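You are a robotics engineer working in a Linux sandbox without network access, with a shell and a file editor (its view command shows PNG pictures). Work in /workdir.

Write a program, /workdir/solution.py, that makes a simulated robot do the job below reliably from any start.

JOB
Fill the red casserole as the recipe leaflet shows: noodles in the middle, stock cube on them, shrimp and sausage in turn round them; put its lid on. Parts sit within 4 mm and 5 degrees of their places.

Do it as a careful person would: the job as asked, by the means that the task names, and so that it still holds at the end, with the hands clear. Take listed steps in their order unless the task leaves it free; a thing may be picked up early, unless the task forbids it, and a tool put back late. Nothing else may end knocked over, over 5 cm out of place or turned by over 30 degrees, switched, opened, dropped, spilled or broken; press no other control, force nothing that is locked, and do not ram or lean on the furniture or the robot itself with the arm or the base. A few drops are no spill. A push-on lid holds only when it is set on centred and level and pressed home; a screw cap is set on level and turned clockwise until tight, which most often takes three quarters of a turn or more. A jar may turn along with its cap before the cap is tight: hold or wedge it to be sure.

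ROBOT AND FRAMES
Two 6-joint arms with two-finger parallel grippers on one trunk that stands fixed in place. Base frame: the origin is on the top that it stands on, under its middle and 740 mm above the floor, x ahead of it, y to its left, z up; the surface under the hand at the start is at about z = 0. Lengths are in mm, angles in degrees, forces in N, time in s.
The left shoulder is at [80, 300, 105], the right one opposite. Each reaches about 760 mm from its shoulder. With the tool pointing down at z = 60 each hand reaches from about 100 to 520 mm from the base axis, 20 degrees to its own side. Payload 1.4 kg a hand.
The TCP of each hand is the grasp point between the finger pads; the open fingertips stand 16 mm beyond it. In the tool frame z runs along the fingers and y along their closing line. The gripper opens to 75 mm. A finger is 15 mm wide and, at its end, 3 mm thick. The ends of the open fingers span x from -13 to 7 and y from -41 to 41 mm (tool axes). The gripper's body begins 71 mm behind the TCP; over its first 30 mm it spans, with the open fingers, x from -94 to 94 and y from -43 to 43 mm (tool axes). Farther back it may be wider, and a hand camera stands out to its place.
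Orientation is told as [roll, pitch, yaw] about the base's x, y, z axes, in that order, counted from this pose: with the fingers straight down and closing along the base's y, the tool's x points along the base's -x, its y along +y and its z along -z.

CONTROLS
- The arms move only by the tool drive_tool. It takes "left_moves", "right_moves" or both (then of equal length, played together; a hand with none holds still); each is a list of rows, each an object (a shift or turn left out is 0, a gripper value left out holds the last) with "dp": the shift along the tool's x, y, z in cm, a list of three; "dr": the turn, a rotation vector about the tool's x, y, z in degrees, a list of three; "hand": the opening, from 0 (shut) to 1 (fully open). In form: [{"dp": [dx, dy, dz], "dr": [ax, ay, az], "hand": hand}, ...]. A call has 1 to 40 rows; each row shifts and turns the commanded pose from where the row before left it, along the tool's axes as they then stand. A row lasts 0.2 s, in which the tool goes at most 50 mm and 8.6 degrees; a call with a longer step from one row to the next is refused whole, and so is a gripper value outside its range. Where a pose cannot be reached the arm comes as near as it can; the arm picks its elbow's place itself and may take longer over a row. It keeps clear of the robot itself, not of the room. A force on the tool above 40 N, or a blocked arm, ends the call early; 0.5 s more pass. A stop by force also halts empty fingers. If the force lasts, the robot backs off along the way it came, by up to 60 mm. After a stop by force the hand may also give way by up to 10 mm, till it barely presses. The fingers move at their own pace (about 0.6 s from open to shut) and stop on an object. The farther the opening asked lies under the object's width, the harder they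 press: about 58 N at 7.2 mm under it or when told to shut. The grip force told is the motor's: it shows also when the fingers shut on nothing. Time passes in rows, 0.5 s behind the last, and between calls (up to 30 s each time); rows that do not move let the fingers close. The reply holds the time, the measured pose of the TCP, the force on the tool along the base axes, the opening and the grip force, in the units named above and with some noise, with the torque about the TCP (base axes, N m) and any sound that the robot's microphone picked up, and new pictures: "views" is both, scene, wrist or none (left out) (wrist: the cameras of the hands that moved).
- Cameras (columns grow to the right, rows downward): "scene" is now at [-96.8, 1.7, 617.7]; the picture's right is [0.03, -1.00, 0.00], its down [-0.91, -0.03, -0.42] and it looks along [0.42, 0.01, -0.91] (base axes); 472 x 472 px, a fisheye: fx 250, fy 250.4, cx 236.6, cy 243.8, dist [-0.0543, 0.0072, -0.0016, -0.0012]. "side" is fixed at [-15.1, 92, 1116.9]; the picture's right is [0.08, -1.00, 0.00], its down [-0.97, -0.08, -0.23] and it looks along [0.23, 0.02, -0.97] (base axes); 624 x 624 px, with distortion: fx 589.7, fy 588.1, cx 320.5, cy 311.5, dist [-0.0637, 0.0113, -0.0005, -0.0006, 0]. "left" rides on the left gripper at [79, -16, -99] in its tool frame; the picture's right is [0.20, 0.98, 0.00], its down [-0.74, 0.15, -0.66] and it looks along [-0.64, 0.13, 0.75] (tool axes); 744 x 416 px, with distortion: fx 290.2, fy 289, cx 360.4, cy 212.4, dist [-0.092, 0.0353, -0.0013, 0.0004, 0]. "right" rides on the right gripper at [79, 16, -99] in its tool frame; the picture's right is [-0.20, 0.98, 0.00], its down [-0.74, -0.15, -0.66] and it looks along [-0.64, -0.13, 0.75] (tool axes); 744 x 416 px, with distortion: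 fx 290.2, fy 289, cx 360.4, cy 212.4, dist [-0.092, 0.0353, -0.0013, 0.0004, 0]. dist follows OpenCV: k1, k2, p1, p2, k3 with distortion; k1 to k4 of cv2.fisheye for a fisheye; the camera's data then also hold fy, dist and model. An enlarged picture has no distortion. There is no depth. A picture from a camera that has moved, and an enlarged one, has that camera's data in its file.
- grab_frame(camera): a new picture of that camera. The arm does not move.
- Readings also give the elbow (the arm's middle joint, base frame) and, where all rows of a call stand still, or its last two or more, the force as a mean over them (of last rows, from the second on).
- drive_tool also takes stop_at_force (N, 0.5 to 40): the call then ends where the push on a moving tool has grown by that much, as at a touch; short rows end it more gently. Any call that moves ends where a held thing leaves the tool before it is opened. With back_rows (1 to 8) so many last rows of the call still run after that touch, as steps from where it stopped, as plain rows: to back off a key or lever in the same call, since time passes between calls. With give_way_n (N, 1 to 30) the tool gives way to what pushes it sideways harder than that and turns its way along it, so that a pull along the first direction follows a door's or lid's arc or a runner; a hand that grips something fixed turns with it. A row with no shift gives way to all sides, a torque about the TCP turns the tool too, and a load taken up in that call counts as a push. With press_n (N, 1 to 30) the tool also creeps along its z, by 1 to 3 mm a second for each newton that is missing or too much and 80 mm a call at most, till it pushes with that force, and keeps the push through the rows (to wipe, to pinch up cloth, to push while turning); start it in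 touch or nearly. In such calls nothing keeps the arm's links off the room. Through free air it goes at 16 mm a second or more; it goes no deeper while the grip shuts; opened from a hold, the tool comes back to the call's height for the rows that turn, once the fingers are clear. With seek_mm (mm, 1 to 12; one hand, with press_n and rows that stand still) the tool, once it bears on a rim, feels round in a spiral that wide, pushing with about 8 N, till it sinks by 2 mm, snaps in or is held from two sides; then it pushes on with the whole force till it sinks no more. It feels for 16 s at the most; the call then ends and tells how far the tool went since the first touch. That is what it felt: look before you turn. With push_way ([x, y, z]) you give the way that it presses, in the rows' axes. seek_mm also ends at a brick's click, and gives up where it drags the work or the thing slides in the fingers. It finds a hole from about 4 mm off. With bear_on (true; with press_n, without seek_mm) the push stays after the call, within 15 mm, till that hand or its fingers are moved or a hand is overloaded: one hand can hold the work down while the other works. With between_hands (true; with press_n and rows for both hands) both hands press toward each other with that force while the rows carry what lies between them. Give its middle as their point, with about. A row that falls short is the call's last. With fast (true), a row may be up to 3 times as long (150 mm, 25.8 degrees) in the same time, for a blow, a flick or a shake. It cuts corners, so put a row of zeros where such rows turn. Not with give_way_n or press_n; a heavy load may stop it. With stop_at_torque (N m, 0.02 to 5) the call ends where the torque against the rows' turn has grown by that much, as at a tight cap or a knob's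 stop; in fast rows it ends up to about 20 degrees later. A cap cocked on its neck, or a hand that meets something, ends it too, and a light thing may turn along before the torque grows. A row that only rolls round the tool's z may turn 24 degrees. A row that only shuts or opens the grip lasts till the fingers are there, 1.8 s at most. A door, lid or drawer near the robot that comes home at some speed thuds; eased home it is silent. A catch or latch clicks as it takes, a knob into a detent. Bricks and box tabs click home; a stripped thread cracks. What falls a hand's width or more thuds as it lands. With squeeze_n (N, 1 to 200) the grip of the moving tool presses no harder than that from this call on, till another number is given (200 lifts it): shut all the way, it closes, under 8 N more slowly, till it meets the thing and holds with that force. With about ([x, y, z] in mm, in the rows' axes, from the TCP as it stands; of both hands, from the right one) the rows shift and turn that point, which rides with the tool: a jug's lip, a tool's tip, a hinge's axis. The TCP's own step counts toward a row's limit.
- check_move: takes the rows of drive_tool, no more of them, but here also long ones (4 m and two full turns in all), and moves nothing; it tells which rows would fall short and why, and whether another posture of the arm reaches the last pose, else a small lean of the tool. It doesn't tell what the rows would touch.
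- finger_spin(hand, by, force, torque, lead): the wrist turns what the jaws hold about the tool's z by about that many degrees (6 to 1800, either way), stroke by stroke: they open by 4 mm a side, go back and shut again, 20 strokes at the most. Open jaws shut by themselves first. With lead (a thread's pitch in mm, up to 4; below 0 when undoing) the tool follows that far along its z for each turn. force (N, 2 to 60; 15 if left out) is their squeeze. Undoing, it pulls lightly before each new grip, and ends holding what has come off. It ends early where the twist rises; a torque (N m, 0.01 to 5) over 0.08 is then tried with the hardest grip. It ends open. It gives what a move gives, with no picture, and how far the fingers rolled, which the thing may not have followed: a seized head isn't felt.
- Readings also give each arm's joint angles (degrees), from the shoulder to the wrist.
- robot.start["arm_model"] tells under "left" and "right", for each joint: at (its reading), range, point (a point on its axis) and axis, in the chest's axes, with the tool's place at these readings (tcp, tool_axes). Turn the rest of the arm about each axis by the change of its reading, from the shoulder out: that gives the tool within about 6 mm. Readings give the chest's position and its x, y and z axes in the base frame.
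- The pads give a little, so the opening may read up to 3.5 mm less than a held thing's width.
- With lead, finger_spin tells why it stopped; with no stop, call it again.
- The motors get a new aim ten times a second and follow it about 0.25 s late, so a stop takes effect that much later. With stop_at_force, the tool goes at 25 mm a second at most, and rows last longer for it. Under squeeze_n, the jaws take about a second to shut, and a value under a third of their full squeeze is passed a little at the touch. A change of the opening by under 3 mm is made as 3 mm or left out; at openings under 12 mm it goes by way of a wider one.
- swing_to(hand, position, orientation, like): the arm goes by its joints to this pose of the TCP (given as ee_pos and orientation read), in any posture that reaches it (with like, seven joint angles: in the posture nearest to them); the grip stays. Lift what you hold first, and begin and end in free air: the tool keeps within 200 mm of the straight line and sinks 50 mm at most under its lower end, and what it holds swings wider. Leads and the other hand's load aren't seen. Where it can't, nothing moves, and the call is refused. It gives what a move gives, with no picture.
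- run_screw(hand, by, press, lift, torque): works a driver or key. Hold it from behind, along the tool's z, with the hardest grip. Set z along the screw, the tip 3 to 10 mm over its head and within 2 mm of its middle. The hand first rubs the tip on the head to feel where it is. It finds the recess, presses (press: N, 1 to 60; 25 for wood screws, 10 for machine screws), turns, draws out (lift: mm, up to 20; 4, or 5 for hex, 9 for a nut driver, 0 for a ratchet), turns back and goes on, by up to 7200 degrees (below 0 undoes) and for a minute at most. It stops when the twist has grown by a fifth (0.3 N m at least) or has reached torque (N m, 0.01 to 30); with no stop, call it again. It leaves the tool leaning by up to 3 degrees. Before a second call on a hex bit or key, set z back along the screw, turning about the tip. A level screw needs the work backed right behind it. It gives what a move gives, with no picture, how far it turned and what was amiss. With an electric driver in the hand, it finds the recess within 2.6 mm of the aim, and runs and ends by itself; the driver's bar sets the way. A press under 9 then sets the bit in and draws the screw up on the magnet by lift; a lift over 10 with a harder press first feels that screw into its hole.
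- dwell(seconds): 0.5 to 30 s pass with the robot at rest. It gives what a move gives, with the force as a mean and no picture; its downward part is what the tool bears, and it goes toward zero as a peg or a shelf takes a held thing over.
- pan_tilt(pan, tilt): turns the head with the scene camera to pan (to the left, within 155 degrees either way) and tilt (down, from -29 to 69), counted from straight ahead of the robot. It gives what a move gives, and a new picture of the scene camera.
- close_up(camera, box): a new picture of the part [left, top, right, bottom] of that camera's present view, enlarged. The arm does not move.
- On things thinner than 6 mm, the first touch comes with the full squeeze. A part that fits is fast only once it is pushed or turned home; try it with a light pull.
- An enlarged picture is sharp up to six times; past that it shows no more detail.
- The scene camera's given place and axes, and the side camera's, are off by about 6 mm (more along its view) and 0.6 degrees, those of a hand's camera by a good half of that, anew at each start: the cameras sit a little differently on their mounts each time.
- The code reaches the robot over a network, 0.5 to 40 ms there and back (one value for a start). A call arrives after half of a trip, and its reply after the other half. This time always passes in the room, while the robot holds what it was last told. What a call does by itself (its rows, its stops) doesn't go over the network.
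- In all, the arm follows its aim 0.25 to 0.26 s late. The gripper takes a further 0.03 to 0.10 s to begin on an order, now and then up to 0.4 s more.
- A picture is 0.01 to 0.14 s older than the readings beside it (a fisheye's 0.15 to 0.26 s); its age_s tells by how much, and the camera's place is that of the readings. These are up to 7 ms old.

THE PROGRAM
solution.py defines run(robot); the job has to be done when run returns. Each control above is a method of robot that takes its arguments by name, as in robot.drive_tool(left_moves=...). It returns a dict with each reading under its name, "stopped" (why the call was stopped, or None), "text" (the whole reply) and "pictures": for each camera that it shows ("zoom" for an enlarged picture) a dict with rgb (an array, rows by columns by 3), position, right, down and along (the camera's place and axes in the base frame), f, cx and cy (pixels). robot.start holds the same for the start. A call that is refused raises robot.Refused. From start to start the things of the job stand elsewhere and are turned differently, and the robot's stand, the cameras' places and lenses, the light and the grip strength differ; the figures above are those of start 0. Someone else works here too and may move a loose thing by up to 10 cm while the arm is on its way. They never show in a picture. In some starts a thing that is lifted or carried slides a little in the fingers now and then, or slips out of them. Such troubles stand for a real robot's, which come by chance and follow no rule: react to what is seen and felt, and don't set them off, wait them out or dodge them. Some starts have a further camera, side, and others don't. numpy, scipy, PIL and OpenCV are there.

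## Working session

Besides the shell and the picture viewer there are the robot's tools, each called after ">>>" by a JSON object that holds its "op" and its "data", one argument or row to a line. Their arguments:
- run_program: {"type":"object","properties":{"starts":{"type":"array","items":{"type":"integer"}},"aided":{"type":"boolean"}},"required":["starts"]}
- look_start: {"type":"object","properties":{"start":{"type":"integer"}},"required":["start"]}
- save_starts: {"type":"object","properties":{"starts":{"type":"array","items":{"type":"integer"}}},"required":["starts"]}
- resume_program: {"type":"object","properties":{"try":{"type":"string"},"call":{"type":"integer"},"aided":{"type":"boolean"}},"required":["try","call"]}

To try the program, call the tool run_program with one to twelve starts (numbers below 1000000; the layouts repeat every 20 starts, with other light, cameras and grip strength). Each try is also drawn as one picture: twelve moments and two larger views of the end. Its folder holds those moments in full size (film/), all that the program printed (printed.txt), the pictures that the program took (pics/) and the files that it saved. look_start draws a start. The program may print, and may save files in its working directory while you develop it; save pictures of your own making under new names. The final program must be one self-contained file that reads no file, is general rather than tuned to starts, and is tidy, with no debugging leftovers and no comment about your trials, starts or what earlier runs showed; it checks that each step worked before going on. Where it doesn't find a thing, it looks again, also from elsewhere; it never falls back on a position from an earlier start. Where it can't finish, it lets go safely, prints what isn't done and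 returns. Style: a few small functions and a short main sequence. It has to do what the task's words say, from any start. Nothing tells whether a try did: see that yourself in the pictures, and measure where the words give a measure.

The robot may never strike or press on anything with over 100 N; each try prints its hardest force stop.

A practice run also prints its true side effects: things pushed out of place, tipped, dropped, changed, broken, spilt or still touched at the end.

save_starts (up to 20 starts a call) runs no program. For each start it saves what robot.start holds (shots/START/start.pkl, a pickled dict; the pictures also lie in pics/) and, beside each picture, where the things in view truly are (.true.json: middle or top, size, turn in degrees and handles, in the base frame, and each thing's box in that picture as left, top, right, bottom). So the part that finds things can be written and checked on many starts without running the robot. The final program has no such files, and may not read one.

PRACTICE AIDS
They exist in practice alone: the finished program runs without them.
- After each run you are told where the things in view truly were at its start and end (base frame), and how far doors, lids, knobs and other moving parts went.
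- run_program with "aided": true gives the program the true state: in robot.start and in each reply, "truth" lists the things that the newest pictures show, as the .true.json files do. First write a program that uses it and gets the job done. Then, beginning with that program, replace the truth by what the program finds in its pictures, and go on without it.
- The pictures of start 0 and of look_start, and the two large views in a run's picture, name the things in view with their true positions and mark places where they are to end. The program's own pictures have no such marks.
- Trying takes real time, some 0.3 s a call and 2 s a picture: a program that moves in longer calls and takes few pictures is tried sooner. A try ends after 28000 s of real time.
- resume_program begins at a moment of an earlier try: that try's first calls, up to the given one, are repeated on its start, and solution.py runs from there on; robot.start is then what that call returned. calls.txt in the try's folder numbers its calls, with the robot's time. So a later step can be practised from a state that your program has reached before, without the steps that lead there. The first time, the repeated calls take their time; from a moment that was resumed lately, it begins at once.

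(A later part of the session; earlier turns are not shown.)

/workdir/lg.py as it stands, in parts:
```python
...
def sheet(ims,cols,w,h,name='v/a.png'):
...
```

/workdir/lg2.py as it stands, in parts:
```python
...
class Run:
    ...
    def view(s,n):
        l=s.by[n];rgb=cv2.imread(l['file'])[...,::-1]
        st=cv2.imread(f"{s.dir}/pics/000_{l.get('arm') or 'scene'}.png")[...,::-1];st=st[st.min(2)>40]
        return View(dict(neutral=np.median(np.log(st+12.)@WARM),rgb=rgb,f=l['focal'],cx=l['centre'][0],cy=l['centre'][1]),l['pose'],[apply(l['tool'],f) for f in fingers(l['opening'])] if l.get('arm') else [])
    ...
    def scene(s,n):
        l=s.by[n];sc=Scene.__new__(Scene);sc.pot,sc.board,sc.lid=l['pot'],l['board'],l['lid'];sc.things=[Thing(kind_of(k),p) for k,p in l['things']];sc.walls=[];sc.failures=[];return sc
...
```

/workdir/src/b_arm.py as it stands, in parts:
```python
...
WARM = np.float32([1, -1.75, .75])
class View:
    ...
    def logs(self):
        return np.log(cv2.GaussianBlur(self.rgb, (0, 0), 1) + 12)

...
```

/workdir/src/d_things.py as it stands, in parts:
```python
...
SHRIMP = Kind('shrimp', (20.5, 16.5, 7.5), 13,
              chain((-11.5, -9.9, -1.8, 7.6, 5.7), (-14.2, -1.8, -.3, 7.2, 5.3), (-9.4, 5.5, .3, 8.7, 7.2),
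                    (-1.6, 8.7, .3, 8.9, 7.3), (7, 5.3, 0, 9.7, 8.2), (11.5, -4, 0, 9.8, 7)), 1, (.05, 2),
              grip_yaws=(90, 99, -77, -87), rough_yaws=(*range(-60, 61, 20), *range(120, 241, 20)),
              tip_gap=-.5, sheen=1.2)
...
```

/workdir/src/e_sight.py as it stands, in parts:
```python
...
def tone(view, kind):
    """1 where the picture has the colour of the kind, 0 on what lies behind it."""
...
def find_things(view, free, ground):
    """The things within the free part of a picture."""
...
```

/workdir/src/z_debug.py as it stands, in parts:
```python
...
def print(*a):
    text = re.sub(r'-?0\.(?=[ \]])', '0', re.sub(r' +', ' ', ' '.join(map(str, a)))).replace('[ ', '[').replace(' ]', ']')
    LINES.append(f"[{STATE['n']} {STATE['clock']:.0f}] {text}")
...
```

```bash
cd /workdir; cat src/h_moves.py; cat s.sh lg2.py
```

```text
# ---------------------------------------------------------------- looking with the hands

def around(point, radius):
    return point + grid((-radius, radius), (-radius, radius), (-radius / 3, radius / 3))


def look_down(arm, scene, point, radius, distances=(230, 260, 300)):
    cost, joints = overhead(arm, scene, point, distances)
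    if cost == np.inf:
        raise Trouble(f'the {arm.name} hand has no view from above')
    rise(arm)
    if arm.opening < 70:
        arm.grip(75)
    travel(arm, scene, joints)
    return arm.look(around(point, radius))


def best_placed(arms, scene, point):
    """The arm with the best view of a point from high above; the other one is parked."""
    chosen = min(arms, key=lambda arm: overhead(arm, scene, point, (330,))[0])
    for arm in arms:
        if arm is not chosen:
            park(arm, scene)
    return chosen


def casserole_in(view, scene):
    """The casserole's pose in a hand's view, which has to be about where it is believed to be."""
    pot, marks = fit_casserole(view, scene.pot, 12, [5, 5, 2, .3, .3, 1.5])
    print('  ring', untwist(inv(scene.pot) @ pot).round(1), marks.shape[1])  # DEBUG
    if marks.shape[1] < 20 or np.greater(difference(pot, scene.pot), (6, 3)).any():
        raise Trouble('the casserole is not where it was')
    return pot


def refit(view, thing, reach):
    """Corrects the pose of a thing that lies level; tells whether it is there."""
    pose, quality = fit_thing([view], thing.kind, thing.pose, [4, 4, .4, .3, .3, 8], reach)
    if quality > .5:
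        thing.pose, thing.quality = pose, quality
    return quality > .5


def inspect(arms, scene, unsure=False):
    """Looks into the casserole, from a second height if need be, and measures each thing in it."""
    middle, expected = scene.pot[:3, 3], scene.contents()
    arm = best_placed(arms, scene, middle)
    for distance in (330, 290):
        view = look_down(arm, scene, middle, 125, (distance,))
        correction = scene.pot @ inv(casserole_in(view, scene))
        view.pose = correction @ view.pose
        found = [thing for thing in expected if refit(view, thing, 7)]
        if len(found) < len(expected) or unsure:
            free = view.silhouette([apply(scene.pot, circle(RIM_RADIUS - 6, RIM_Z))]) & view.clear
            for thing in found:
                free &= ~view.silhouette(thing.shapes(2)) | ((view.warmth > 0) & (thing.kind is NOODLES))
            found += find_things(view, free, scene.ground)
        if len(found) >= len(expected):
            break
    scene.things = [thing for thing in scene.things if thing not in expected] + found
    scene.vantage = arm, distance, correction
    for thing in found:
        view = arm.look(around(thing.middle, max(thing.kind.half) + 8))
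        view.pose = correction @ view.pose
        refit(scene.unhidden(view, thing), thing, 4)
        out = (thing.middle - middle)[:2]
        thing.pose = shift(*out / norm(out) * thing.kind.sheen * (norm(out) > 65)) @ thing.pose
    print('  insp', *[f'{t.kind.name[:2]}{t.quality:.1f}{TRUE(t.kind, t.pose)}' for t in found if t.quality < .6 or t is found[-1]])  # DEBUG


def search(arms, scene, kind):
    """Looks with the hands for things that the head does not see: all round the casserole and over the board."""
    spots = [*apply(scene.pot, circle(165, 15, 6)), *apply(scene.board, grid((0, -120, 150, 280), (0, -120), (15,)))]
    for spot in spots:
        arm = best_placed(arms, scene, spot)
        if overhead(arm, scene, spot, (330,))[0] < np.inf:
            view = look_down(arm, scene, spot, 130, (330,))
            scene.things += scene.new_things(view, scene.things)
        found = [thing for thing in scene.things if thing.kind.family is kind and not scene.inside(thing.middle)]
        if found:
            park(arm, scene)
            return found
    raise Trouble(f'no {kind.name} is to be seen')


def size_up(arm, scene, thing):
    """Looks down on a thing, and corrects its pose and those of its neighbours."""
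    view = look_down(arm, scene, thing.middle, max(thing.kind.half) + 40)
    before = thing.middle
    starts = guesses(view, thing.kind.family, before, 16, scene.ground)
    kind, pose, quality = recognise([view], [(thing.kind, thing.pose)] + starts)
    print('  size', kind.name, (pose[:3, 3] - before).round(1), round(quality, 2))  # DEBUG
    if quality < .4:
        raise Trouble(f'the {kind.name} is not where it was')
    thing.kind, thing.pose, thing.quality = kind, pose, quality
    for other in scene.things:
        if other is not thing and norm(other.middle - before) < 100 and not scene.inside(other.middle):
            guess = shift(*(thing.middle - before)[:2]) @ other.pose
            pose, quality = fit_thing([view], other.kind, guess, [6, 6, .5, .2, .2, 10], 9)
            if quality > .5:
                other.pose = pose
    return view


# ---------------------------------------------------------------- handling

def hover(arm, scene, tool, opening):
    """Brings the hand, opened as far as given, to just above a tool pose."""
    path = column(arm, raised(tool, HOVER))
    rise(arm)
    travel(arm, scene, path[-1])
    arm.grip(opening)
    arm.follow(path[-2::-1], 14)
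    with suppress(Hindered, Blocked):
        arm.settle(raised(tool, HOVER), 2)


def descend(arm, scene, tool, slack, pause=3):
    """Goes down to a tool pose, taking aim anew on the way; it has to end within a slack sideways and upward."""
    with suppress(Hindered, Blocked):
        for height, within in ((HOVER / 2, 3), (pause, 2 if pause < 5 else 1)):
            if arm.pose[2, 3] > tool[2, 3] + height + 4:
                arm.line(raised(tool, height + 2))
            arm.settle(raised(tool, height), within)
        arm.settle(tool, 1)
    lack = shortfall(tool, arm.pose)
    if norm(lack[:3]) > 3: print('  LACK', lack.round(1), arm.upthrust)  # DEBUG
    if np.greater((norm(lack[:2]), abs(lack[2])), slack).any():
        scene.failures.append((arm, tool))
        raise Trouble(f'the {arm.name} hand does not get down')


def align(top, near, thing):
    """Shifts a view from above, and a thing seen in it, to agree with a near view, which tells the hand's own error."""
    miss = fit_thing([near], thing.kind, thing.pose, [8, 8, 8, .2, .2, 3], 11)[0][:3, 3] - thing.middle
    sight = thing.middle - near.pose[:3, 3]
    across = np.cross(sight, thing.middle - top.pose[:3, 3])
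    across, upward = (way / norm(way) for way in (across, np.cross(sight, across)))
    slip = shift(*across * np.clip(across @ miss, -10, 10) + upward * np.clip(upward @ miss, -3, 3))
    top.pose, thing.pose = slip @ top.pose, slip @ thing.pose


def measure(scene, thing, top, near):
    """Corrects the kind and pose of a thing by a view from above and one from near by."""
    views = [scene.unhidden(view, thing) for view in (top, near)]
    align(*views, thing)
    others = [guess for guess in guesses(top, thing.kind.family, thing.middle, 5, scene.ground)
              if guess[0] is not thing.kind and thing.quality < .9]
    kind, pose, quality = recognise(views, [(thing.kind, thing.pose)] + others, .08 if scene.may_tip(thing) else .22)
    print('  meas', kind.name[:3], bool(kind.upright) * 'L', 'tilt', slant(pose).round(), 'q', round(quality, 2), TRUE(kind, pose))  # DEBUG
    if quality < .4:
        raise Trouble(f'the {kind.name} is not where it was')
    thing.kind, thing.pose = kind, pose


def reach_for(arms, scene, move, goals):
    """Brings the hand over a thing, measures it from two sides and plans anew until the plan holds."""
    arm, thing = move.arm, move.thing
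    top = size_up(arm, scene, thing)
    for _ in range(4):
        move, planned = choose_move(arms, [arm], scene, [thing], goals), thing.kind
        if not has_room(arm, scene, move.frame, move.grasp, TAKING_GAP, thing):
            break
        hover(arm, scene, move.tool, move.opening)
        measure(scene, thing, top, arm.look(around(thing.middle, max(planned.half) + 16)))
        frame = nearest_alike(thing.kind, thing.pose, move.frame)
        print('  hover', untwist(inv(move.frame) @ frame).round(1), 'cost', round(move.cost), 'tool', slant(move.tool @ DOWN).round())  # DEBUG
        if planned.turns > 4 and slant(frame) < 5:
            frame = shift(*(frame - move.frame)[:3, 3]) @ move.frame
        as_planned = thing.kind is planned and np.less(difference(frame, move.frame), (8, 8)).all()
        if as_planned and has_room(arm, scene, frame, move.grasp, TAKING_GAP, thing):
            return replace(move, frame=frame)
    raise Trouble(f'the fingers have no room beside the {thing.kind.name}')


def take(scene, move):
    """Grips the thing below the hand and checks the grip."""
    arm, thing, grasp = move.arm, move.thing, move.grasp
    descend(arm, scene, move.tool, (4, thing.kind.half[2] / 2 + 1))
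    NOTE('take', arm=arm.name, kind=thing.kind.name, tool=arm.pose, plan=move.tool, frame=move.frame, pot=scene.pot); before = TRUE(thing.kind, move.frame)  # DEBUG
    arm.grip(0, squeeze_n=thing.kind.squeeze)
    print('  grip', round(arm.opening, 1), 'of', round(grasp.width, 1), 'left', untwist(inv(move.tool) @ arm.pose).round(1), before, TRUE(thing.kind, move.frame))  # DEBUG
    if not grasp.least < arm.opening < grasp.width + 3:
        scene.failures.append((arm, move.tool))
        arm.grip(move.opening)
        raise Trouble(f'the fingers missed the {thing.kind.name}')
    hold = inv(arm.pose) @ move.frame
    hold[1, 3] = inv(grasp.pose)[1, 3]
    arm.load = Load(thing, hold, arm.opening, move.frame)
    scene.things = [other for other in scene.things if other is not thing]


def check_load(arm, view):
    """Notes whether the load has slid in the fingers; a small change is put down to the picture."""
    load = arm.load
    if arm.opening < load.width - 9:
        raise Trouble(f'the {load.thing.kind.name} has slipped out')
    pose, quality = fit_thing([view], load.thing.kind, arm.pose @ load.hold, [4, 4, 3, 5, 5, 5], 9)
    print('  held', untwist(inv(load.hold) @ inv(arm.pose) @ pose).round(1), round(quality, 2), round(arm.opening, 1), TRUE(load.thing.kind, arm.pose @ load.hold))  # DEBUG
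    if quality > .7 and np.greater(difference(pose, arm.pose @ load.hold), (8, 14)).any():
        print('  SLID')  # DEBUG
        load.hold = inv(arm.pose) @ pose


def set_down(arm, scene, goal, error):
    """Carries the load to a pose, allowing for the error with which the arm meets it, and lets go of it there."""
    load, kind = arm.load, arm.load.thing.kind
    top, aim = TRAVEL_Z + 40 * (kind is KNOB), about(goal, error)
    rise(arm, top)
    travel(arm, scene, column(arm, aim @ inv(load.hold), top)[-1], 25)
    view = arm.look()
    check_load(arm, view)
    if scene.inside(goal[:3, 3]):
        casserole_in(view, scene)
    tool = aim @ inv(load.hold)
    if not has_room(arm, scene, goal, Grasp(inv(load.hold), load.width), 0):
        scene.failures.append((arm, tool))
        raise Trouble(f'the {kind.name} sits too badly in the fingers')
    arm.follow(column(arm, raised(tool, HOVER * .6), top)[-2::-1], 12)
    descend(arm, scene, tool, *(((6, 12), 11) if kind is KNOB else ((6, 5.5), 3)))
    NOTE('down', arm=arm.name, kind=kind.name, tool=arm.pose, plan=tool, frame=goal, pot=scene.pot); text = untwist(inv(aim) @ arm.pose @ load.hold).round(1), 'error', untwist(error)[[0, 1, 5]].round(1), TRUE(kind, goal)  # DEBUG
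    let_go(arm)
    print('  down', *text, TRUE(kind, goal))  # DEBUG
    scene.things.append(Thing(kind, goal))


def let_go(arm):
    arm.load = None
    with suppress(Hindered):
        arm.grip(min(arm.opening + 2 * LEAVING_GAP + 1, 75))
    with suppress(Hindered):
        arm.edge(raised(arm.pose, HOVER / 2), 5)
    rise(arm)


def put_aside(arm, scene):
    """Sets the load down on a free spot, or else where it was taken from."""
    load = arm.load
    goals = np.array([load.origin])
    if load.thing.kind is not KNOB:
        goals = np.vstack([resting(load.thing.kind, free_spots(scene, load.thing)).reshape(-1, 4, 4), goals])
    costs = grasp_costs(arm, scene, goals, [Grasp(inv(load.hold), load.width)], LEAVING_GAP, None)
    tool = shift(z=1) @ (goals[costs.argmin()] if costs.min() < TOUCHING else load.origin) @ inv(load.hold)
    top = TRAVEL_Z + 40 * (load.thing.kind is KNOB)
    path = column(arm, tool, top)
    rise(arm, top)
    travel(arm, scene, path[-1], 25)
    arm.follow(path[-2::-1], 10)
    let_go(arm)


def clear_away(arms, scene):
    """Frees the hands, whatever they were doing, and parks them."""
    for arm, _ in product(arms, range(3)):
        try:
            if arm.load and arm.opening > 8:
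                put_aside(arm, scene)
            arm.load = None
            park(arm, scene)
        except Trouble as trouble:
            print('While clearing away:', trouble)
            with suppress(Trouble):
                arm.back_away()


def transfer(arms, scene, things, goals):
    """Takes one of the things to one of the goals, or nearer to that. The arms are parked at first.

    A thing in the casserole is known better than the arm meets it, so it is moved by just what it lacks.
    """
    move = choose_move(arms, arms, scene, things, goals)
    print(' move', move.thing.kind.name, move.thing.middle.round(), move.arm.name, round(move.cost), '->', move.goal[:3, 3].round(), slant(move.goal).round())  # DEBUG
    known, error = move.thing.pose, np.eye(4)
    try:
        move = reach_for(arms, scene, move, goals)
    except Trouble:
        scene.failures.append((move.arm, move.tool))
        raise
    take(scene, move)
    known = nearest_alike(move.thing.kind, known, move.frame)
    if scene.inside(known[:3, 3]) and np.less(difference(known, move.frame), (8, 9)).all():
        error = shift(*(move.frame - known)[:2, 3]) @ turn('z', heading(move.frame @ inv(known)))
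    set_down(move.arm, scene, move.goal, error)
    return move


def pushes(thing, place):
    """Ways to push a noodle block toward a place: the gain, the frame where it is met, the length, the block's move."""
    pose = nearest_alike(NOODLES, thing.pose, place)
    for yaw, along in [*product((90, -90), (0, -18, 18, -32, 32)), *product((0, 180), (0, -12, 12))]:
        face = turn('z', yaw)
        offset = inv(place @ face) @ pose @ face
        lever = along - np.clip(along, -7, 7)
        effect = -np.array([750, np.degrees(lever)]) / (750 + lever ** 2)     # mm and degrees for each mm pushed
        error, yields = np.array([offset[1, 3], heading(offset)]) / TOLERANCE, effect / TOLERANCE
        length = -error @ yields / (yields @ yields)
        if length > 1:
            touch = shift(*(pose @ face @ shift(along, NOODLES.half[yaw % 180 == 0]) - place)[:3, 3]) @ place @ face
            moved = about(pose, shift(*touch[:3, 1] * effect[0] * length) @ turn('z', effect[1] * length))
            yield -length * error @ yields - abs(along) / 500, touch, length, moved


def push_home(arms, scene):
    """Pushes a noodle block with the shut fingers where that helps most."""
    places = scene.pot @ dict(RECIPE)[NOODLES]
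    options = [(*push, thing) for thing in scene.contents() if thing.kind is NOODLES
               for push in pushes(thing, min(places, key=lambda place: misfit(thing, place)))]
    for gain, touch, length, moved, thing in sorted(options, key=lambda option: -option[0]):
        frames = touch @ shift(y=FINGER_BACK + PUSHING_GAP) @ alike(BLADE)
        costs = np.array([grasp_costs(arm, scene, frames, grasps(BLADE), 0, None) for arm in arms])
        if costs.min() < TOUCHING:
            which, way, tilt = np.unravel_index(costs.argmin(), costs.shape)
            arm, start, inward = arms[which], frames[way] @ grasps(BLADE)[tilt].pose, -touch[:3, 1]
            print(' push', arm.name, (inv(thing.pose) @ touch)[:2, 3].round(), round(length, 1), round(gain, 2), costs.min().round(), TRUE(NOODLES, moved))  # DEBUG
            hover(arm, scene, start, 0)
            descend(arm, scene, start, (4, 5))
            if length > 5:
                arm.line(shift(*inward * (PUSHING_GAP + length - 5)) @ start, 4)
            arm.nudge(start[:3, 3] + inward * (PUSHING_GAP + length), inward)
            thing.pose = moved
            arm.edge(shift(*-inward * 4) @ arm.pose, 3)
            arm.edge(raised(arm.pose, HOVER / 2), 5)
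            rise(arm)
            print('  pushed', TRUE(NOODLES, moved))  # DEBUG
            return
    raise Trouble('the fingers have no room beside the noodles')
#!/bin/bash
# short log of a run: s.sh RUN [from to]
f=runs/$1/dbg.txt; [ -f $f ] || f=runs/$1/printed.txt
awk -v a=${2:-0} -v b=${3:-99999} '{n=substr($1,2)+0; if(n>=a&&n<=b) print}' $f | sed -E 's/^\[([0-9]+) [0-9]+\]/\1/; s/ +/ /g; s/\[ /[/g; s/ \]/]/g; s/noodle block/noodle/; s/stock cube/cube/; s/-0\. /0 /g; s/-0\.\]/0]/g; s/\. / /g; s/\.\]/]/g' | cut -c1-${W:-170}
from lg import *
KN['casserole lid']=KNOB
def kind_of(kd):
    k={k.name:k for k in (NOODLES,SHRIMP,SAUSAGE,CUBE,KNOB,HOLED_ROUND,PEPPER)}[kd[0]]
    return POSTURES[k][1] if kd[1] else k
class Run:
    def __init__(s,name):
        s.dir=f'/workdir/runs/{name}';s.log=pickle.load(open(s.dir+'/log.pkl','rb'));s.by={l['n']:l for l in s.log}
        for l,f in zip(s.log,sorted(glob.glob(s.dir+'/pics/*_zoom.png'),key=lambda f:int(f.split('/')[-1].split('_')[0]))): l['file']=f
        s.pot0=[l['pot'] for l in s.log if l['pot'] is not None][0]
        T=[t for l in s.log for t in (l['truth'] or []) if t['name']=='red casserole']
        if T: P=shift(*T[0]['centre'][:2])@turn('z',T[0]['yaw']);P=min(P@turn('z',[0,180]),key=lambda p:difference(p,s.pot0)[1]);s.T=shift(*(s.pot0-P)[:3,3])   # truth -> program frame (shift only)
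        if T: s.Tr=s.pot0@inv(P)
    def view(s,n):
        l=s.by[n];rgb=cv2.imread(l['file'])[...,::-1]
        st=cv2.imread(f"{s.dir}/pics/000_{l.get('arm') or 'scene'}.png")[...,::-1];st=st[st.min(2)>40]
        return View(dict(neutral=np.median(np.log(st+12.)@WARM),rgb=rgb,f=l['focal'],cx=l['centre'][0],cy=l['centre'][1]),l['pose'],[apply(l['tool'],f) for f in fingers(l['opening'])] if l.get('arm') else [])
    def truth(s,n,rot=True):
        return [(KN[t['name']],(s.Tr if rot else s.T)@shift(*t['centre'])@turn('z',t['yaw']),t['tilt']) for t in s.by[n]['truth'] if t['name'] in KN]
    def scene(s,n):
        l=s.by[n];sc=Scene.__new__(Scene);sc.pot,sc.board,sc.lid=l['pot'],l['board'],l['lid'];sc.things=[Thing(kind_of(k),p) for k,p in l['things']];sc.walls=[];sc.failures=[];return sc
def rebuild(R):
    sc=Scene.__new__(Scene);l=R.log[3];sc.pot=R.pot0;wide=R.view(R.log[2]['n']);sc.things=[]
    sc.find_board_and_lid(wide);sc.walls,sc.depth=find_leaflets(wide,sc.pot,sc.board);return sc,wide
```

```bash
cd /workdir; W=190 ./s.sh 029_start51 | head -220
```

```text
27 cal left 10 [0.2 0.6] [[0.2, -5.8, 2.1, 0.2, -1.7, 0.0], [-1.8, 1.3, -6.4, 0.1, 0.0, 0.1], [0.3, 0.8, 0.6, 0.1, 0.6, -1.1]]
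50 cal right 9 [0.3 0.9] [[0.3, -13.4, 0.1, -0.0, -0.7, 0.0], [-0.3, 0.0, -1.0, 0.1, -0.2, -0.1], [0.2, 0.7, -0.5, 0.7, -0.1, 1.1]]
64 
65 move noodle [401 -115 21] right 6 -> [372 74 17] 0.0
67 size noodle [0.8 -1.8 -0.4] 0.82
73 meas noo tilt 0.0 q 0.76 <0.0 1.7 3.2 0 t0>
73 hover [-0.9 -0.5 -2.9 0 0 0] cost 6 tool 12.0
82 grip 43.1 of 46.0 left [0.4 -0.1 1.9 -0.1 0.1 -0.1] <0.0 1.7 3.2 0 t0> <-1.0 1.7 3.2 0 t0>
85 held [-1.3 2.2 -2.4 -0.6 -1.4 1.1] 0.85 43.1 <-2.8 1.7 2.7 -0 t7>
85 ring [-0.5 1.2 -1.1 0 0 0] 49
95 down [0.2 -0.7 0.9 -0.4 0 0.1] error [0 0 0] <-2.6 1.8 4.0 0 t0> <-2.6 1.8 0.0 0 t0>
98 ring [-0.3 0.6 -0.6 0 0.2 0] 98
99 insp no0.9<0.0 -0.3 0.2 0 t0>
111 no0.84
111 push left [0 -45] 2.7 0.44 5.0 <-2.6 -0.3 0.2 0 t0>
128 pushed <-1.6 -0.3 0.2 0 t0>
131 ring [-0.3 0.3 -0.1 0 0.2 -0.1] 94
132 insp no0.9<-0.5 -0.3 0.4 0 t0>
144 no0.59
145 move noodle [484 -117 21] right 24 -> [373 133 17] 0.0
148 size noodle [0.7 0 -0.3] 0.85
156 meas noo tilt 0.0 q 0.77 <-0.6 1.7 1.7 0 t0>
156 hover [-0.7 0.4 -1.3 -0.1 0 -0.1] cost 22 tool 28.0
162 grip 43.1 of 46.0 left [-2.1 -0.4 -5.2 0.4 0.1 0] <-0.6 1.7 1.7 0 t0> <0.4 1.7 1.7 0 t0>
165 held [-1.6 -0.5 -2.6 0.5 0.2 1.8] 0.76 43.1 <-3.3 3.6 -1.9 0 t10>
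165 ring [1.2 2.4 -0.7 0 0.1 0] 40
165 Looking again: the noodle sits too badly in the fingers
185 ring [-0.8 0.7 -0.4 0 0.2 0.1] 96
186 insp no0.9<-0.2 0.3 0.6 0 t0>
187 no0.51
188 move noodle [151 54 12] left 15 -> [373 133 17] 0.0
190 size noodle [-1.2 0.3 -0.2] 0.93
197 meas noo tilt 0.0 q 0.76 <-0.0 0.1 0.7 0 t0>
197 hover [-1 0.5 -0.6 0 0 0] cost 15 tool 0.0
203 grip 43.1 of 46.0 left [0.4 -0.5 -0.5 0.4 0.3 -0.2] <-0.0 0.1 0.7 0 t0> <-0.0 1.1 0.7 0 t0>
206 held [-1.2 1.8 -2.5 -2.8 -2.3 -1.1] 0.87 43.1 <0.0 0.7 1.5 1 t1>
206 ring [0 -0.7 -0.9 0 0 0] 51
215 down [-0.2 -0.9 -0.2 -0.4 0.1 -0.2] error [0 0 0] <-0.6 0.3 1.0 0 t0> <-0.6 0.3 0.0 0 t0>
218 ring [-0.4 0.4 -0.3 0.1 0.2 0] 99
220 insp no0.9<0.3 -0.5 0.2 -0 t0>
232 no0.57 no3.18
232 push left [-23 0] 12.7 10.05 5.0 <0.4 12.2 0.2 -0 t0>
253 pushed <0.5 -0.8 0.2 -0 t0>
256 ring [-0.1 0.9 0 0.1 0.2 -0.1] 101
258 insp no0.9<-0.3 -0.5 0.4 0 t0>
270 no0.43 no0.09
271 move shrimp [333 -162 17] right 35 -> [296 71 12] 0.0
274 size shrimp [-9 3 -0.1] 0.42
280 meas shr tilt 39.0 q 0.31 <-66.8 6.3 0.3 -116 t0>
280 Looking again: the shrimp is not where it was
295 ring [-0.6 0.8 -0.3 0.1 0.2 -0.1] 100
297 insp no0.9<-0.3 -0.5 0.6 0 t0>
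298 no0.44 no0.08
299 move shrimp [572 -171 8] right 51 -> [346 174 12] 0.0
302 size shrimp [2.6 -2.7 0.1] 0.89
308 meas shr tilt 0.0 q 0.8 <1.1 3.2 1.3 -0 t0>
308 hover [1 -1 -2 0 0 0.8] cost 50 tool 41.0
312 grip 38.1 of 41.8 left [-2.9 0.3 -0.3 -0.4 -0.6 0.4] <1.1 3.2 1.3 -0 t0> <1.1 4.2 1.3 -0 t1>
315 held [0.3 0.7 -0.4 0.7 1.4 -1.3] 0.9 38.1 <-2.2 1.4 1.4 -1 t1>
315 ring [-1.1 1.3 -0.6 0 0 0] 33
323 down [-0.5 -0.4 0.2 -0.3 0.6 0.1] error [0 0 0] <-1.3 2.2 0.5 0 t2> <-1.3 2.2 -0.5 0 t0>
326 ring [-0.8 0 -0.4 0.1 0.1 0.3] 100
329 insp sh0.8<0.5 -0.4 -0.5 -0 t0>
341 no0.44 no0.05 sh0.78
342 move shrimp [345 177 12] left 83 -> [210 -25 8] 0.0
344 size shrimp [0.5 0 -0.1] 0.91
350 meas shr tilt 0.0 q 0.92 <-0.0 -0.5 1.0 -0 t0>
350 hover [0 0.1 -1.4 0 0 -0.1] cost 81 tool 0.0
360 grip 39.5 of 41.3 left [0.1 1.1 -2.3 0 0.2 -0.1] <-0.0 -0.5 1.0 -0 t0> <2.0 0.5 1.0 1 t0>
363 held [1 0.4 -0.9 1.2 -0.8 -2.2] 0.91 39.2 <1.1 -0.2 -0.1 1 t0>
363 ring [-1 0 -0.1 0 0.1 0.1] 85
370 down [-0.2 0.5 0.1 0.3 0.5 0] error [0.5 0.1 0] <1.8 1.3 0.5 1 t1> <0.8 1.2 -0.5 1 t0>
373 ring [-1 0.1 0.2 0.1 0.2 0.2] 100
376 insp sh0.8<-0.3 -0.4 -0.5 0 t0>
388 no0.41 no0.05 sh0.48
389 move shrimp [326 -159 17] left 62 -> [296 71 12] 0.0
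391 size shrimp [0.1 0.1 -0.8] 0.46
398 meas shr tilt 0.0 q 0.43 <-65.8 3.3 -0.6 -118 t0>
398 hover [1.9 -1.5 0.2 0 0 -5.9] cost 65 tool 12.0
408 grip 32.5 of 41.3 left [0 -1.6 -0.3 0 0.3 -0.3] <-65.8 3.3 -0.6 -118 t0> <-65.8 3.3 -0.6 -118 t0>
409 STOP None ["row 1 (row 1: the arm can't take that pose from this posture; short by 0.0 mm and 4.0 degrees)"] [-50.1 60.6 41.1 77.9 11.6 -101.6] [-50.6 58.9 40.7 76 13.1 -101.2]
410 Looking again: the left arm was stopped: it fell short
426 ring [-0.7 -0.2 -0.2 0.1 0.1 0.2] 96
429 insp sh0.8<-0.1 -0.5 -0.4 -0 t0>
430 no0.40 no0.05 sh0.49
431 move shrimp [258 -382 8] right 66 -> [210 -25 8] 0.0
434 size shrimp [-7.9 3.6 -0.1] 0.45
440 meas shr tilt 0.0 q 0.34 <6.2 224.7 -0.6 77 t0>
440 Looking again: the shrimp is not where it was
455 ring [-0.8 0.1 -0.4 0.1 0.1 0.2] 99
458 insp sh0.8<-0.1 -0.5 -0.4 0 t0>
459 no0.39 no0.07 sh0.48
460 move shrimp [326 -157 17] left 67 -> [449 124 12] 0.0
462 size shrimp [2.2 -4.8 -0.2] 0.53
470 meas shr tilt 0.0 q 0.34 <-65.5 8.1 -10.0 -152 t0>
470 Looking again: the shrimp is not where it was
486 ring [-1 0.1 -0.6 0.1 0.2 0.2] 98
489 insp sh0.8<-0.0 -0.5 -0.4 0 t0>
490 no0.43 no0.08 sh0.47
491 move shrimp [327 -163 19] right 71 -> [296 71 12] 0.0
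494 size shrimp [-2.2 3 -2.2] 0.42
499 meas shr tilt 41.0 q 0.31 <-66.6 6.9 -0.6 -132 t0>
499 Looking again: the shrimp is not where it was
514 ring [-1.1 0.1 -0.2 0.1 0.2 0.3] 101
517 insp sh0.8<-0.2 -0.5 -0.3 0 t0>
518 no0.38 no0.05 sh0.50
519 move shrimp [252 -377 9] right 77 -> [210 -25 8] 0.0
522 size shrimp [-3.4 2.7 -1.6] 0.46
528 meas shr tilt 39.0 q 0.32 <8.9 222.7 2.9 -65 t0>
528 Looking again: the shrimp is not where it was
543 ring [-0.9 0.2 -0.4 0.1 0.2 0.2] 100
546 insp sh0.8<0.0 -0.5 -0.3 -0 t0>
547 no0.40 no0.06 sh0.47
548 move shrimp [252 -376 9] right 78 -> [296 71 12] 0.0
551 size shrimp [-2.9 1.3 -1.5] 0.47
557 meas shr tilt 39.0 q 0.31 <9.1 223.2 2.4 -63 t0>
557 Looking again: the shrimp is not where it was
572 ring [-0.9 0.1 -0.4 0.1 0.2 0.2] 100
575 insp sh0.8<-0.3 -0.5 -0.3 0 t0>
576 no0.38 no0.05 sh0.52
577 move shrimp [327 -160 17] right 97 -> [195 -85 8] 0.0
580 size shrimp [-2 -0.2 -0.1] 0.42
585 meas shr tilt 0.0 q 0.35 <-64.3 6.0 -0.9 -133 t0>
585 Looking again: the shrimp is not where it was
600 ring [-0.7 -0.1 -0.4 0.1 0.1 0.2] 102
603 insp sh0.8<-0.2 -0.6 -0.3 0 t0>
604 no0.35 no0.07 sh0.52
605 move shrimp [325 -159 17] left 102 -> [195 -85 8] 0.0
607 size shrimp [3.3 -0.4 -0.1] 0.49
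617 Looking again: the left arm cannot reach
633 ring [-1 0 -0.2 0.1 0.2 0.3] 99
636 insp sh0.8<-0.3 -0.5 -0.2 0 t0>
637 no0.35 no0.06 sh0.50
638 move shrimp [251 -376 9] right 103 -> [210 -25 8] 0.0
641 size shrimp [-2.4 2.1 -1.5] 0.47
647 meas shr tilt 0.0 q 0.41 <7.9 219.1 8.6 -74 t0>
647 hover [2.1 -3.7 0 0 0 -3.9] cost 110 tool 20.0
652 LACK [-0.6 -0.9 -7.8 -0.1] 1.4
652 Looking again: the right hand does not get down
667 ring [-0.9 0 -0.6 0 0.2 0.3] 98
670 insp sh0.8<-0.2 -0.6 -0.2 0 t0>
671 no0.32 no0.06 sh0.52
672 move shrimp [328 -160 17] right 110 -> [210 -25 8] 0.0
675 size shrimp [-2.8 -0.3 -0.1] 0.43
681 meas shr tilt 0.0 q 0.36 <-65.7 7.8 1.8 -133 t0>
681 Looking again: the shrimp is not where it was
696 ring [-0.8 0 -0.5 0.1 0.1 0.3] 99
699 insp sh0.8<-0.2 -0.6 -0.2 -0 t0>
700 no0.34 no0.06 sh0.52
701 move shrimp [260 -384 8] right 110 -> [296 71 12] 0.0
704 size shrimp [-9.9 5.1 -0.1] 0.46
711 meas shr tilt 0.0 q 0.33 <6.5 224.4 8.4 102 t0>
711 Looking again: the shrimp is not where it was
726 ring [-1.1 0 -0.3 0.1 0.1 0.2] 100
729 insp sh0.8<-0.3 -0.5 -0.1 0 t0>
730 no0.35 no0.06 sh0.51
731 move shrimp [326 -162 17] left 121 -> [195 -85 8] 0.0
733 size shrimp [2.2 0.9 -0.6] 0.53
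740 meas shr tilt 0.0 q 0.32 <-70.1 7.1 -0.5 -153 t0>
740 Looking again: the shrimp is not where it was
756 ring [-0.3 -0.2 -0.1 0 0.2 0.3] 97
759 insp sh0.8<-0.2 -0.8 -0.1 -0 t0>
760 no0.36 no0.11 sh0.57
761 move shrimp [330 -160 19] right 122 -> [210 -25 8] 0.0
764 size shrimp [-4.4 0.3 -2.1] 0.43
770 meas shr tilt 40.0 q 0.35 <-67.0 7.7 0.7 -113 t0>
770 Looking again: the shrimp is not where it was
785 ring [-0.8 0.2 -0.4 0.1 0.2 0.2] 98
788 insp sh0.8<-0.2 -0.6 -0.1 0 t0>
789 no0.31 no0.06 sh0.51
790 move shrimp [327 -160 17] right 133 -> [210 -25 8] 0.0
793 size shrimp [-1.7 0.8 -0.1] 0.42
798 meas shr tilt 40.0 q 0.31 <-67.7 6.7 0.1 -111 t0>
798 Looking again: the shrimp is not where it was
813 ring [-0.9 0.1 -0.3 0.1 0.2 0.3] 100
816 insp sh0.8<0.0 -0.7 -0.1 -0 t0>
817 no0.35 no0.05 sh0.51
818 move shrimp [258 -382 8] right 133 -> [210 -25 8] 0.0
821 size shrimp [-8.3 2.9 -0.1] 0.45
827 meas shr tilt 0.0 q 0.31 <6.5 224.5 7.5 100 t0>
827 Looking again: the shrimp is not where it was
842 ring [-1 -0.1 -0.3 0.1 0.2 0.3] 99
845 insp sh0.8<-0.3 -0.5 -0.0 0 t0>
846 no0.32 no0.06 sh0.51
847 move shrimp [254 -377 8] right 132 -> [210 -25 8] 0.0
850 size shrimp [-5 2.6 -0.8] 0.45
857 meas shr tilt 0.0 q 0.44 <8.8 223.2 2.4 -76 t0>
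857 hover [-1.7 -3.1 6.2 0 0 -1.5] cost 144 tool 28.0
862 grip 32.8 of 35.1 left [-0.1 2.5 -0.5 0.1 0.1 0] <8.8 223.2 2.4 -76 t0> <8.8 223.2 2.4 -76 t0>
865 held [-0.3 -0.4 0 -1.2 -1.4 -0.5] 0.51 32.8 <14.2 23.3 -103.1 -151 t23>
870 LACK [0.7 1.7 -12.5 0.3] 2.4
870 Looking again: the right hand does not get down
890 ring [-0.8 0.1 -0.3 0 0.2 0.3] 100
893 insp sh0.8<-0.2 -0.7 -0.0 0 t0>
894 no0.33 no0.06 sh0.53
895 move shrimp [328 -159 18] left 136 -> [296 71 12] 0.0
897 size shrimp [0.5 -1 -1.9] 0.47
906 meas shr tilt 0.0 q 0.43 <-67.4 3.8 -0.7 -117 t0>
906 hover [2.3 -1.3 0.3 0 0 -5.2] cost 140 tool 12.0
911 grip 33.0 of 41.3 left [2.1 -1.6 -0.1 0 1.3 -0.1] <-67.4 3.8 -0.7 -117 t0> <-67.4 3.8 -0.7 -117 t0>
912 Looking again: the fingers missed the shrimp
928 ring [-1.1 0 -0.2 0.1 0.1 0.3] 98
931 insp sh0.8<-0.3 -0.6 0.0 0 t0>
932 no0.29 no0.07 sh0.52
933 move shrimp [335 -163 17] right 155 -> [180 35 8] 0.0
936 size shrimp [-9.7 3.2 -0.1] 0.42
943 meas shr tilt 0.0 q 0.37 <-67.9 8.1 -9.5 -119 t0>
943 Looking again: the shrimp is not where it was
958 ring [-1 -0.2 -0.6 0 0.2 0.3] 98
961 insp sh0.8<-0.5 -0.5 0.0 0 t0>
962 no0.34 no0.07 sh0.53
963 move shrimp [328 -162 18] left 151 -> [449 124 12] 0.0
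965 size shrimp [0.9 0.9 -1.5] 0.51
977 meas shr tilt 0.0 q 0.32 <-70.8 6.5 1.3 -139 t0>
977 Looking again: the shrimp is not where it was
993 ring [-0.9 -0.2 -0.7 0 0.1 0.3] 95
996 insp sh0.8<-0.3 -0.6 0.1 0 t0>
997 no0.33 no0.05 sh0.53
998 move shrimp [331 -159 18] left 164 -> [180 35 8] 0.0
1000 size shrimp [-1.5 -1.6 -1.8] 0.47
```

```bash
cd /workdir; ls runs/029_start51 runs/029_start51/film; cat lg.py; cat > t70.py <<'E'
import sys
from lg2 import *
R=Run(sys.argv[1])
for l in R.log:
    if int(sys.argv[2])<=l['n']<=int(sys.argv[3]): print(l['n'],l['by'][-3:],l['arm'],l['file'].split('/')[-1])
E
python3 t70.py 029_start51 258 282
```

```text
runs/029_start51:
calls.pkl
calls.txt
dbg.txt
film
film.png
log.pkl
pics
printed.txt
solution.py

runs/029_start51/film:
00_0s.png
01_47s.png
02_101s.png
03_165s.png
04_255s.png
05_406s.png
06_569s.png
07_745s.png
08_922s.png
09_1139s.png
10_1405s.png
11_1722s.png
import pickle,sys,time,glob
for f in('a_geometry','b_arm','c_casserole','d_things','e_sight','f_plan','g_scene','h_moves','i_main'): exec(compile(open(f'/workdir/src/{f}.py').read(),f'src/{f}.py','exec'))
np.set_printoptions(precision=1,suppress=True,linewidth=170)
KN={'boiled shrimp':SHRIMP,'smoked sausage chunk':SAUSAGE,'half noodle block':NOODLES,'stock cube':CUBE}
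KK={k.name:k for k in KN.values()}
def load(*runs):
    out=[]
    for r in runs:
        for i,l in enumerate(pickle.load(open(f'/workdir/runs/{r}/log.pkl','rb'))['log']):
            l['id']=f"{r[:3]}.{r.split('start')[1]}:{i}";d=l['v']
            l['view']=View(dict(rgb=d['rgb'],f=d['focal'],cx=d['centre'][0],cy=d['centre'][1]),d['pose'],[apply(l['tool'],f) for f in fingers(l['opening'])] if l.get('tool') is not None else [])
            if l.get('kind'):
                T=[t for t in l['truth'] if t['name'] in KN and KN[t['name']].name==l['kind']]
                if T:
                    t=min(T,key=lambda t:norm(t['centre']-l['at']));l['P']=shift(*t['centre'])@turn('z',t['yaw']);l['tilt']=t['tilt']
            out.append(l)
    return out
def sheet(ims,cols,w,h,name='v/a.png'):
    rows=[]
    for r in range(0,len(ims),cols):
        row=[]
        for n,im in ims[r:r+cols]:
            im=np.nan_to_num(im).clip(0,255).astype(np.uint8)
            if im.ndim==2: im=np.dstack([im]*3)
            k=min(w/im.shape[1],h/im.shape[0]);t=np.zeros((h,w,3),np.uint8);m=cv2.resize(im,None,fx=k,fy=k,interpolation=cv2.INTER_AREA)[:h,:w];t[:m.shape[0],:m.shape[1]]=m
            cv2.putText(t,n,(3,12),0,.42,(0,0,255),1);row.append(t)
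        while len(row)<cols: row.append(np.zeros((h,w,3),np.uint8))
        rows.append(np.hstack(row))
    cv2.imwrite(name,np.vstack(rows)[...,::-1])
def draw(v,kind,P,pad=None,im=None,marks=True):
    if im is None: im=(v.rgb*np.where(v.clear,1,.6)[...,None]).astype(np.uint8)
    p,a,o=outline(kind,inv(P)@v.pose);px=v.pixels(apply(P,p))
    for x in px: cv2.circle(im,tuple(np.round(x*8).astype(int)),8,(0,0,255),-1,cv2.LINE_AA,3)
    if marks:
        m,n=sight_outline(v,tone(v,kind),kind,P,2.5)
        for x in m[2][:,:2]*v.focal+v.centre: cv2.circle(im,tuple(np.round(x*8).astype(int)),7,(0,255,0),-1,cv2.LINE_AA,3)
    if pad:
        lo=np.clip(px.min(0)-pad,0,None).astype(int);hi=(px.max(0)+pad).astype(int);im=im[lo[1]:hi[1],lo[0]:hi[0]]
    return im
258 ['fill', 'fill_one', 'inspect'] left 294_zoom.png
260 ['survey', 'follow_casserole', 'find_casserole'] None 296_zoom.png
261 ['survey', 'follow_casserole', 'find_casserole'] None 297_zoom.png
262 ['fill', 'survey', 'find_board_and_lid'] None 298_zoom.png
263 ['fill', 'survey', 'scan'] None 299_zoom.png
264 ['fill', 'survey', 'scan'] None 300_zoom.png
265 ['fill', 'survey', 'scan'] None 301_zoom.png
266 ['fill', 'survey', 'scan'] None 302_zoom.png
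267 ['fill', 'survey', 'scan'] None 303_zoom.png
268 ['fill', 'survey', 'scan'] None 304_zoom.png
269 ['fill', 'survey', 'scan'] None 305_zoom.png
270 ['fill', 'survey', 'scan'] None 307_zoom.png
274 ['reach_for', 'size_up', 'look_down'] right 311_zoom.png
280 ['bring', 'transfer', 'reach_for'] right 317_zoom.png
```

```bash
cd /workdir; cat > t71.py <<'E'
import sys
from lg2 import *
R=Run(sys.argv[1])
ims=[]
for n in map(int,sys.argv[4:]):
    v=R.view(n);ims.append((str(n),v.rgb))
sheet(ims,int(sys.argv[2]),int(sys.argv[3]),int(int(sys.argv[3])*.7))
E
python3 t71.py 029_start51 2 700 262 263 274 280 434 440; python3 - <<'E'
from lg2 import *
R=Run('029_start51')
for t in R.by[262]['truth']: print(t['name'],t['centre'],t['size'],t['yaw'],t['tilt'])
for k,p in R.by[274]['things']: print(k,p[:3,3])
E
```

```text
red casserole [377.0, 105.0, 34.0] [225.0, 303.0, 68.0] -91.0 0
boiled shrimp [212.0, -54.0, 11.0] [41.0, 33.0, 15.0] 118.0 23
smoked sausage chunk [267.0, -195.0, 23.0] [33.0, 33.0, 28.0] 178.0 0
boiled shrimp [262.0, -145.0, 16.0] [41.0, 33.0, 15.0] 10.0 0
smoked sausage chunk [255.0, -265.0, 19.0] [33.0, 33.0, 28.0] -86.0 69
boiled shrimp [324.0, -81.0, 16.0] [41.0, 33.0, 15.0] 90.0 0
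smoked sausage chunk [434.0, -214.0, 23.0] [33.0, 33.0, 28.0] -161.0 0
boiled shrimp [577.0, -165.0, 7.0] [41.0, 33.0, 15.0] -89.0 0
smoked sausage chunk [329.0, -151.0, 23.0] [33.0, 33.0, 28.0] -179.0 0
half noodle block [375.0, 82.0, 17.0] [46.0, 90.0, 24.0] -91.0 0
half noodle block [377.0, 128.0, 17.0] [46.0, 90.0, 24.0] 89.0 0
stock cube [569.0, -229.0, 10.0] [21.0, 21.0, 19.0] 78.0 0
casserole lid [413.0, 361.0, 29.0] [226.0, 226.0, 58.0] -88.0 0
cayenne jar [251.0, 525.0, 40.0] [45.0, 45.0, 80.0] -90.0 0
sausage round [253.0, -366.0, 17.0] [34.0, 34.0, 21.0] -90.0 0
pepper jar [331.0, 525.0, 40.0] [45.0, 45.0, 80.0] -65.0 0
('sausage', True) [ 254.3 -273.7   16.5]
('holed sausage round', False) [ 253.4 -314.6   14. ]
('holed sausage round', False) [ 315.3 -313.7   14. ]
('sausage', False) [ 265.4 -203.7   23. ]
('sausage', False) [ 431.3 -221.1   23. ]
('pepper square', False) [ 317.9 -378.     5.1]
('pepper square', False) [ 380.2 -377.6    5.1]
('pepper square', False) [ 379.2 -314.5    5.1]
('shrimp', False) [ 333.2 -161.7   16.5]
('shrimp', False) [ 257.9 -381.7    7.5]
('shrimp', False) [ 572.  -170.5    7.6]
('stock cube', False) [ 565.9 -235.1    9.4]
('noodle block', False) [371.3  75.   16.1]
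('noodle block', False) [372.9 121.   16.6]
```

View /workdir/v/a.png

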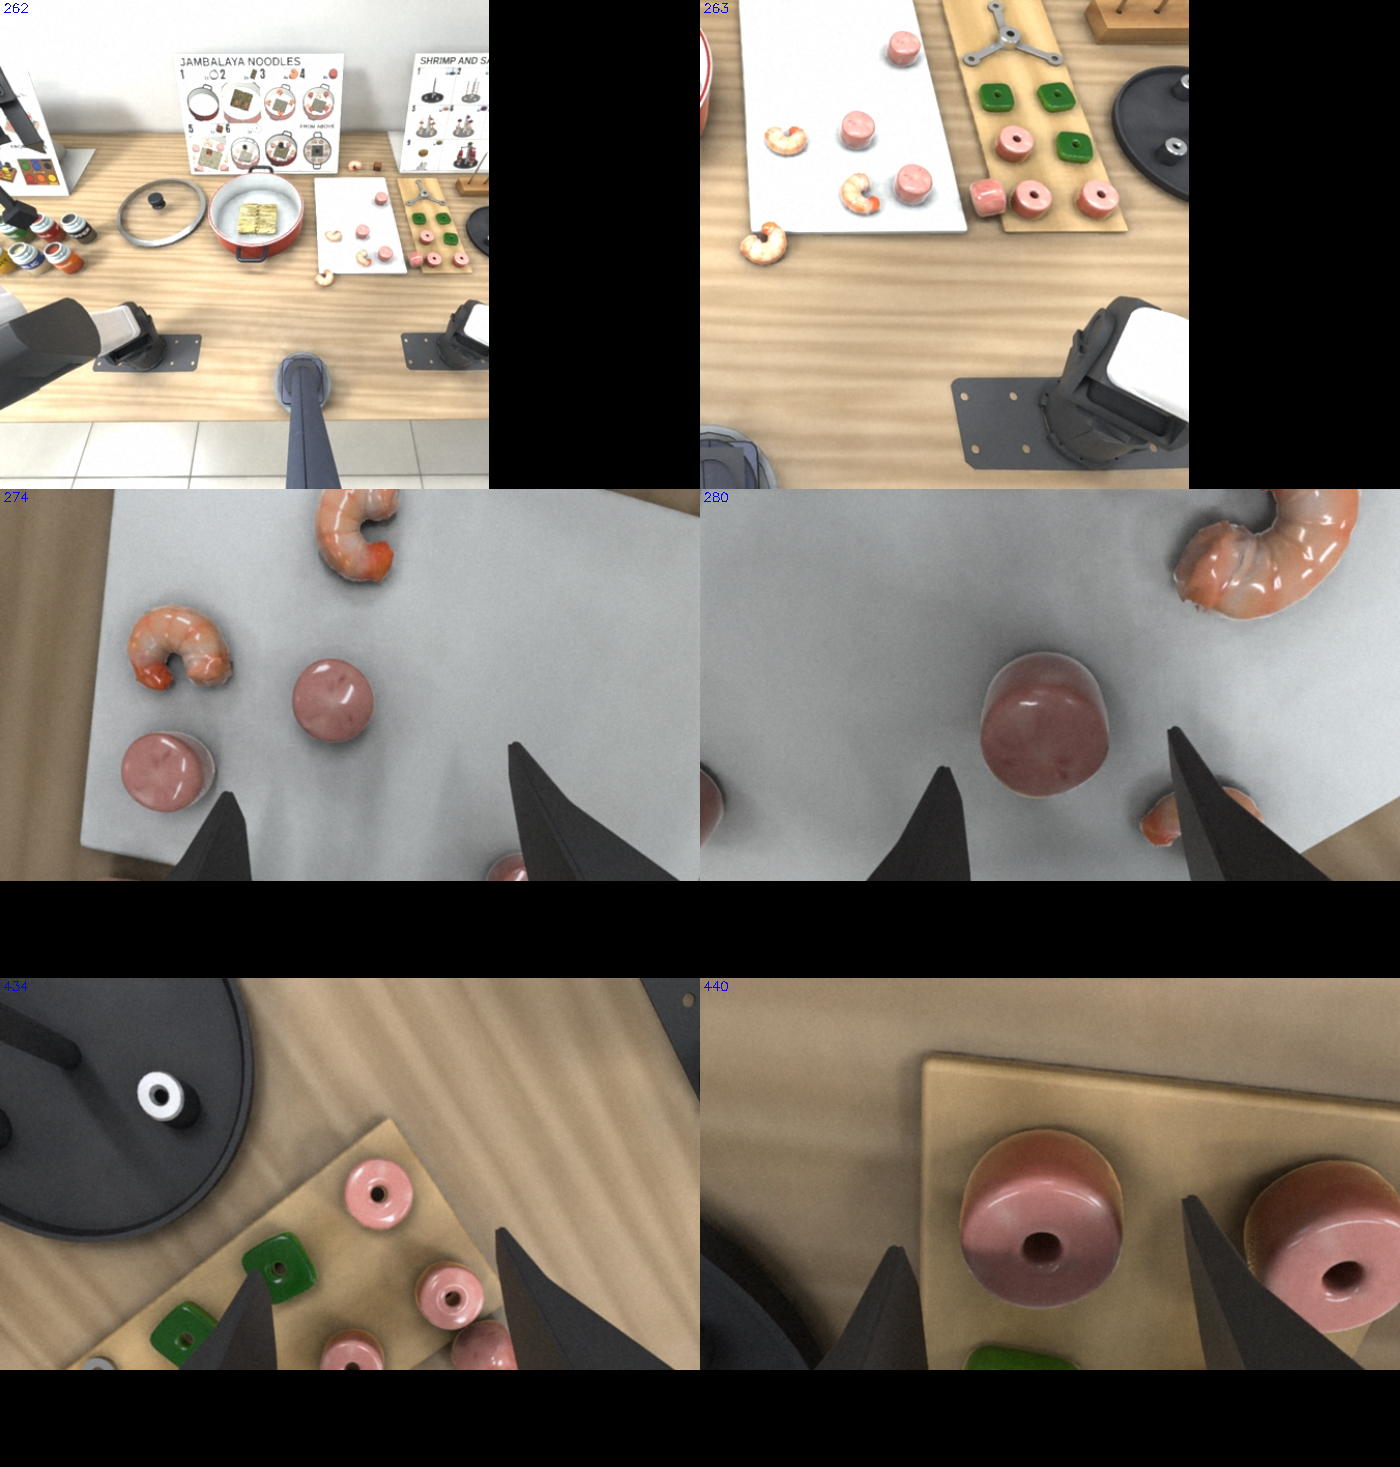

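```bash
cd /workdir; cat > t72.py <<'E'
import sys
from lg2 import *
R=Run(sys.argv[1]);n=int(sys.argv[2])
v=R.view(n);sc=R.scene(n);print(v.neutral,np.median(v.logs@WARM),v.rgb.shape)
x0,y0,x1,y1=map(int,sys.argv[3:7])
ims=[('rgb',v.rgb[y0:y1,x0:x1]),('warm',(128+v.warmth*600)[y0:y1,x0:x1]),('tone',255*tone(v,SHRIMP)[y0:y1,x0:x1]),('R-B',((v.logs@[1,0,-1])*400)[y0:y1,x0:x1])]
sheet(ims,2,700,500)
for t in find_things(v,v.clear,sc.ground): print(t.kind.name,t.middle,round(t.quality,2))
E
python3 t72.py 029_start51 263 20 100 420 380
```

```text
-0.013904204177664692 -0.017657638 (472, 472, 3)
sausage [ 254.3 -273.7   16.5] 0.95
holed sausage round [ 253.4 -314.6   14. ] 0.97
holed sausage round [ 315.3 -313.7   14. ] 0.98
sausage [ 265.3 -203.7   23. ] 0.97
sausage [ 431.2 -221.1   23. ] 0.98
pepper square [ 317.9 -378.     5.1] 0.68
pepper square [ 380.2 -377.6    5.1] 0.65
pepper square [ 379.4 -314.5    5.1] 0.67
shrimp [ 333.  -161.6   16.5] 0.57
shrimp [ 257.7 -383.     7.5] 0.56
```

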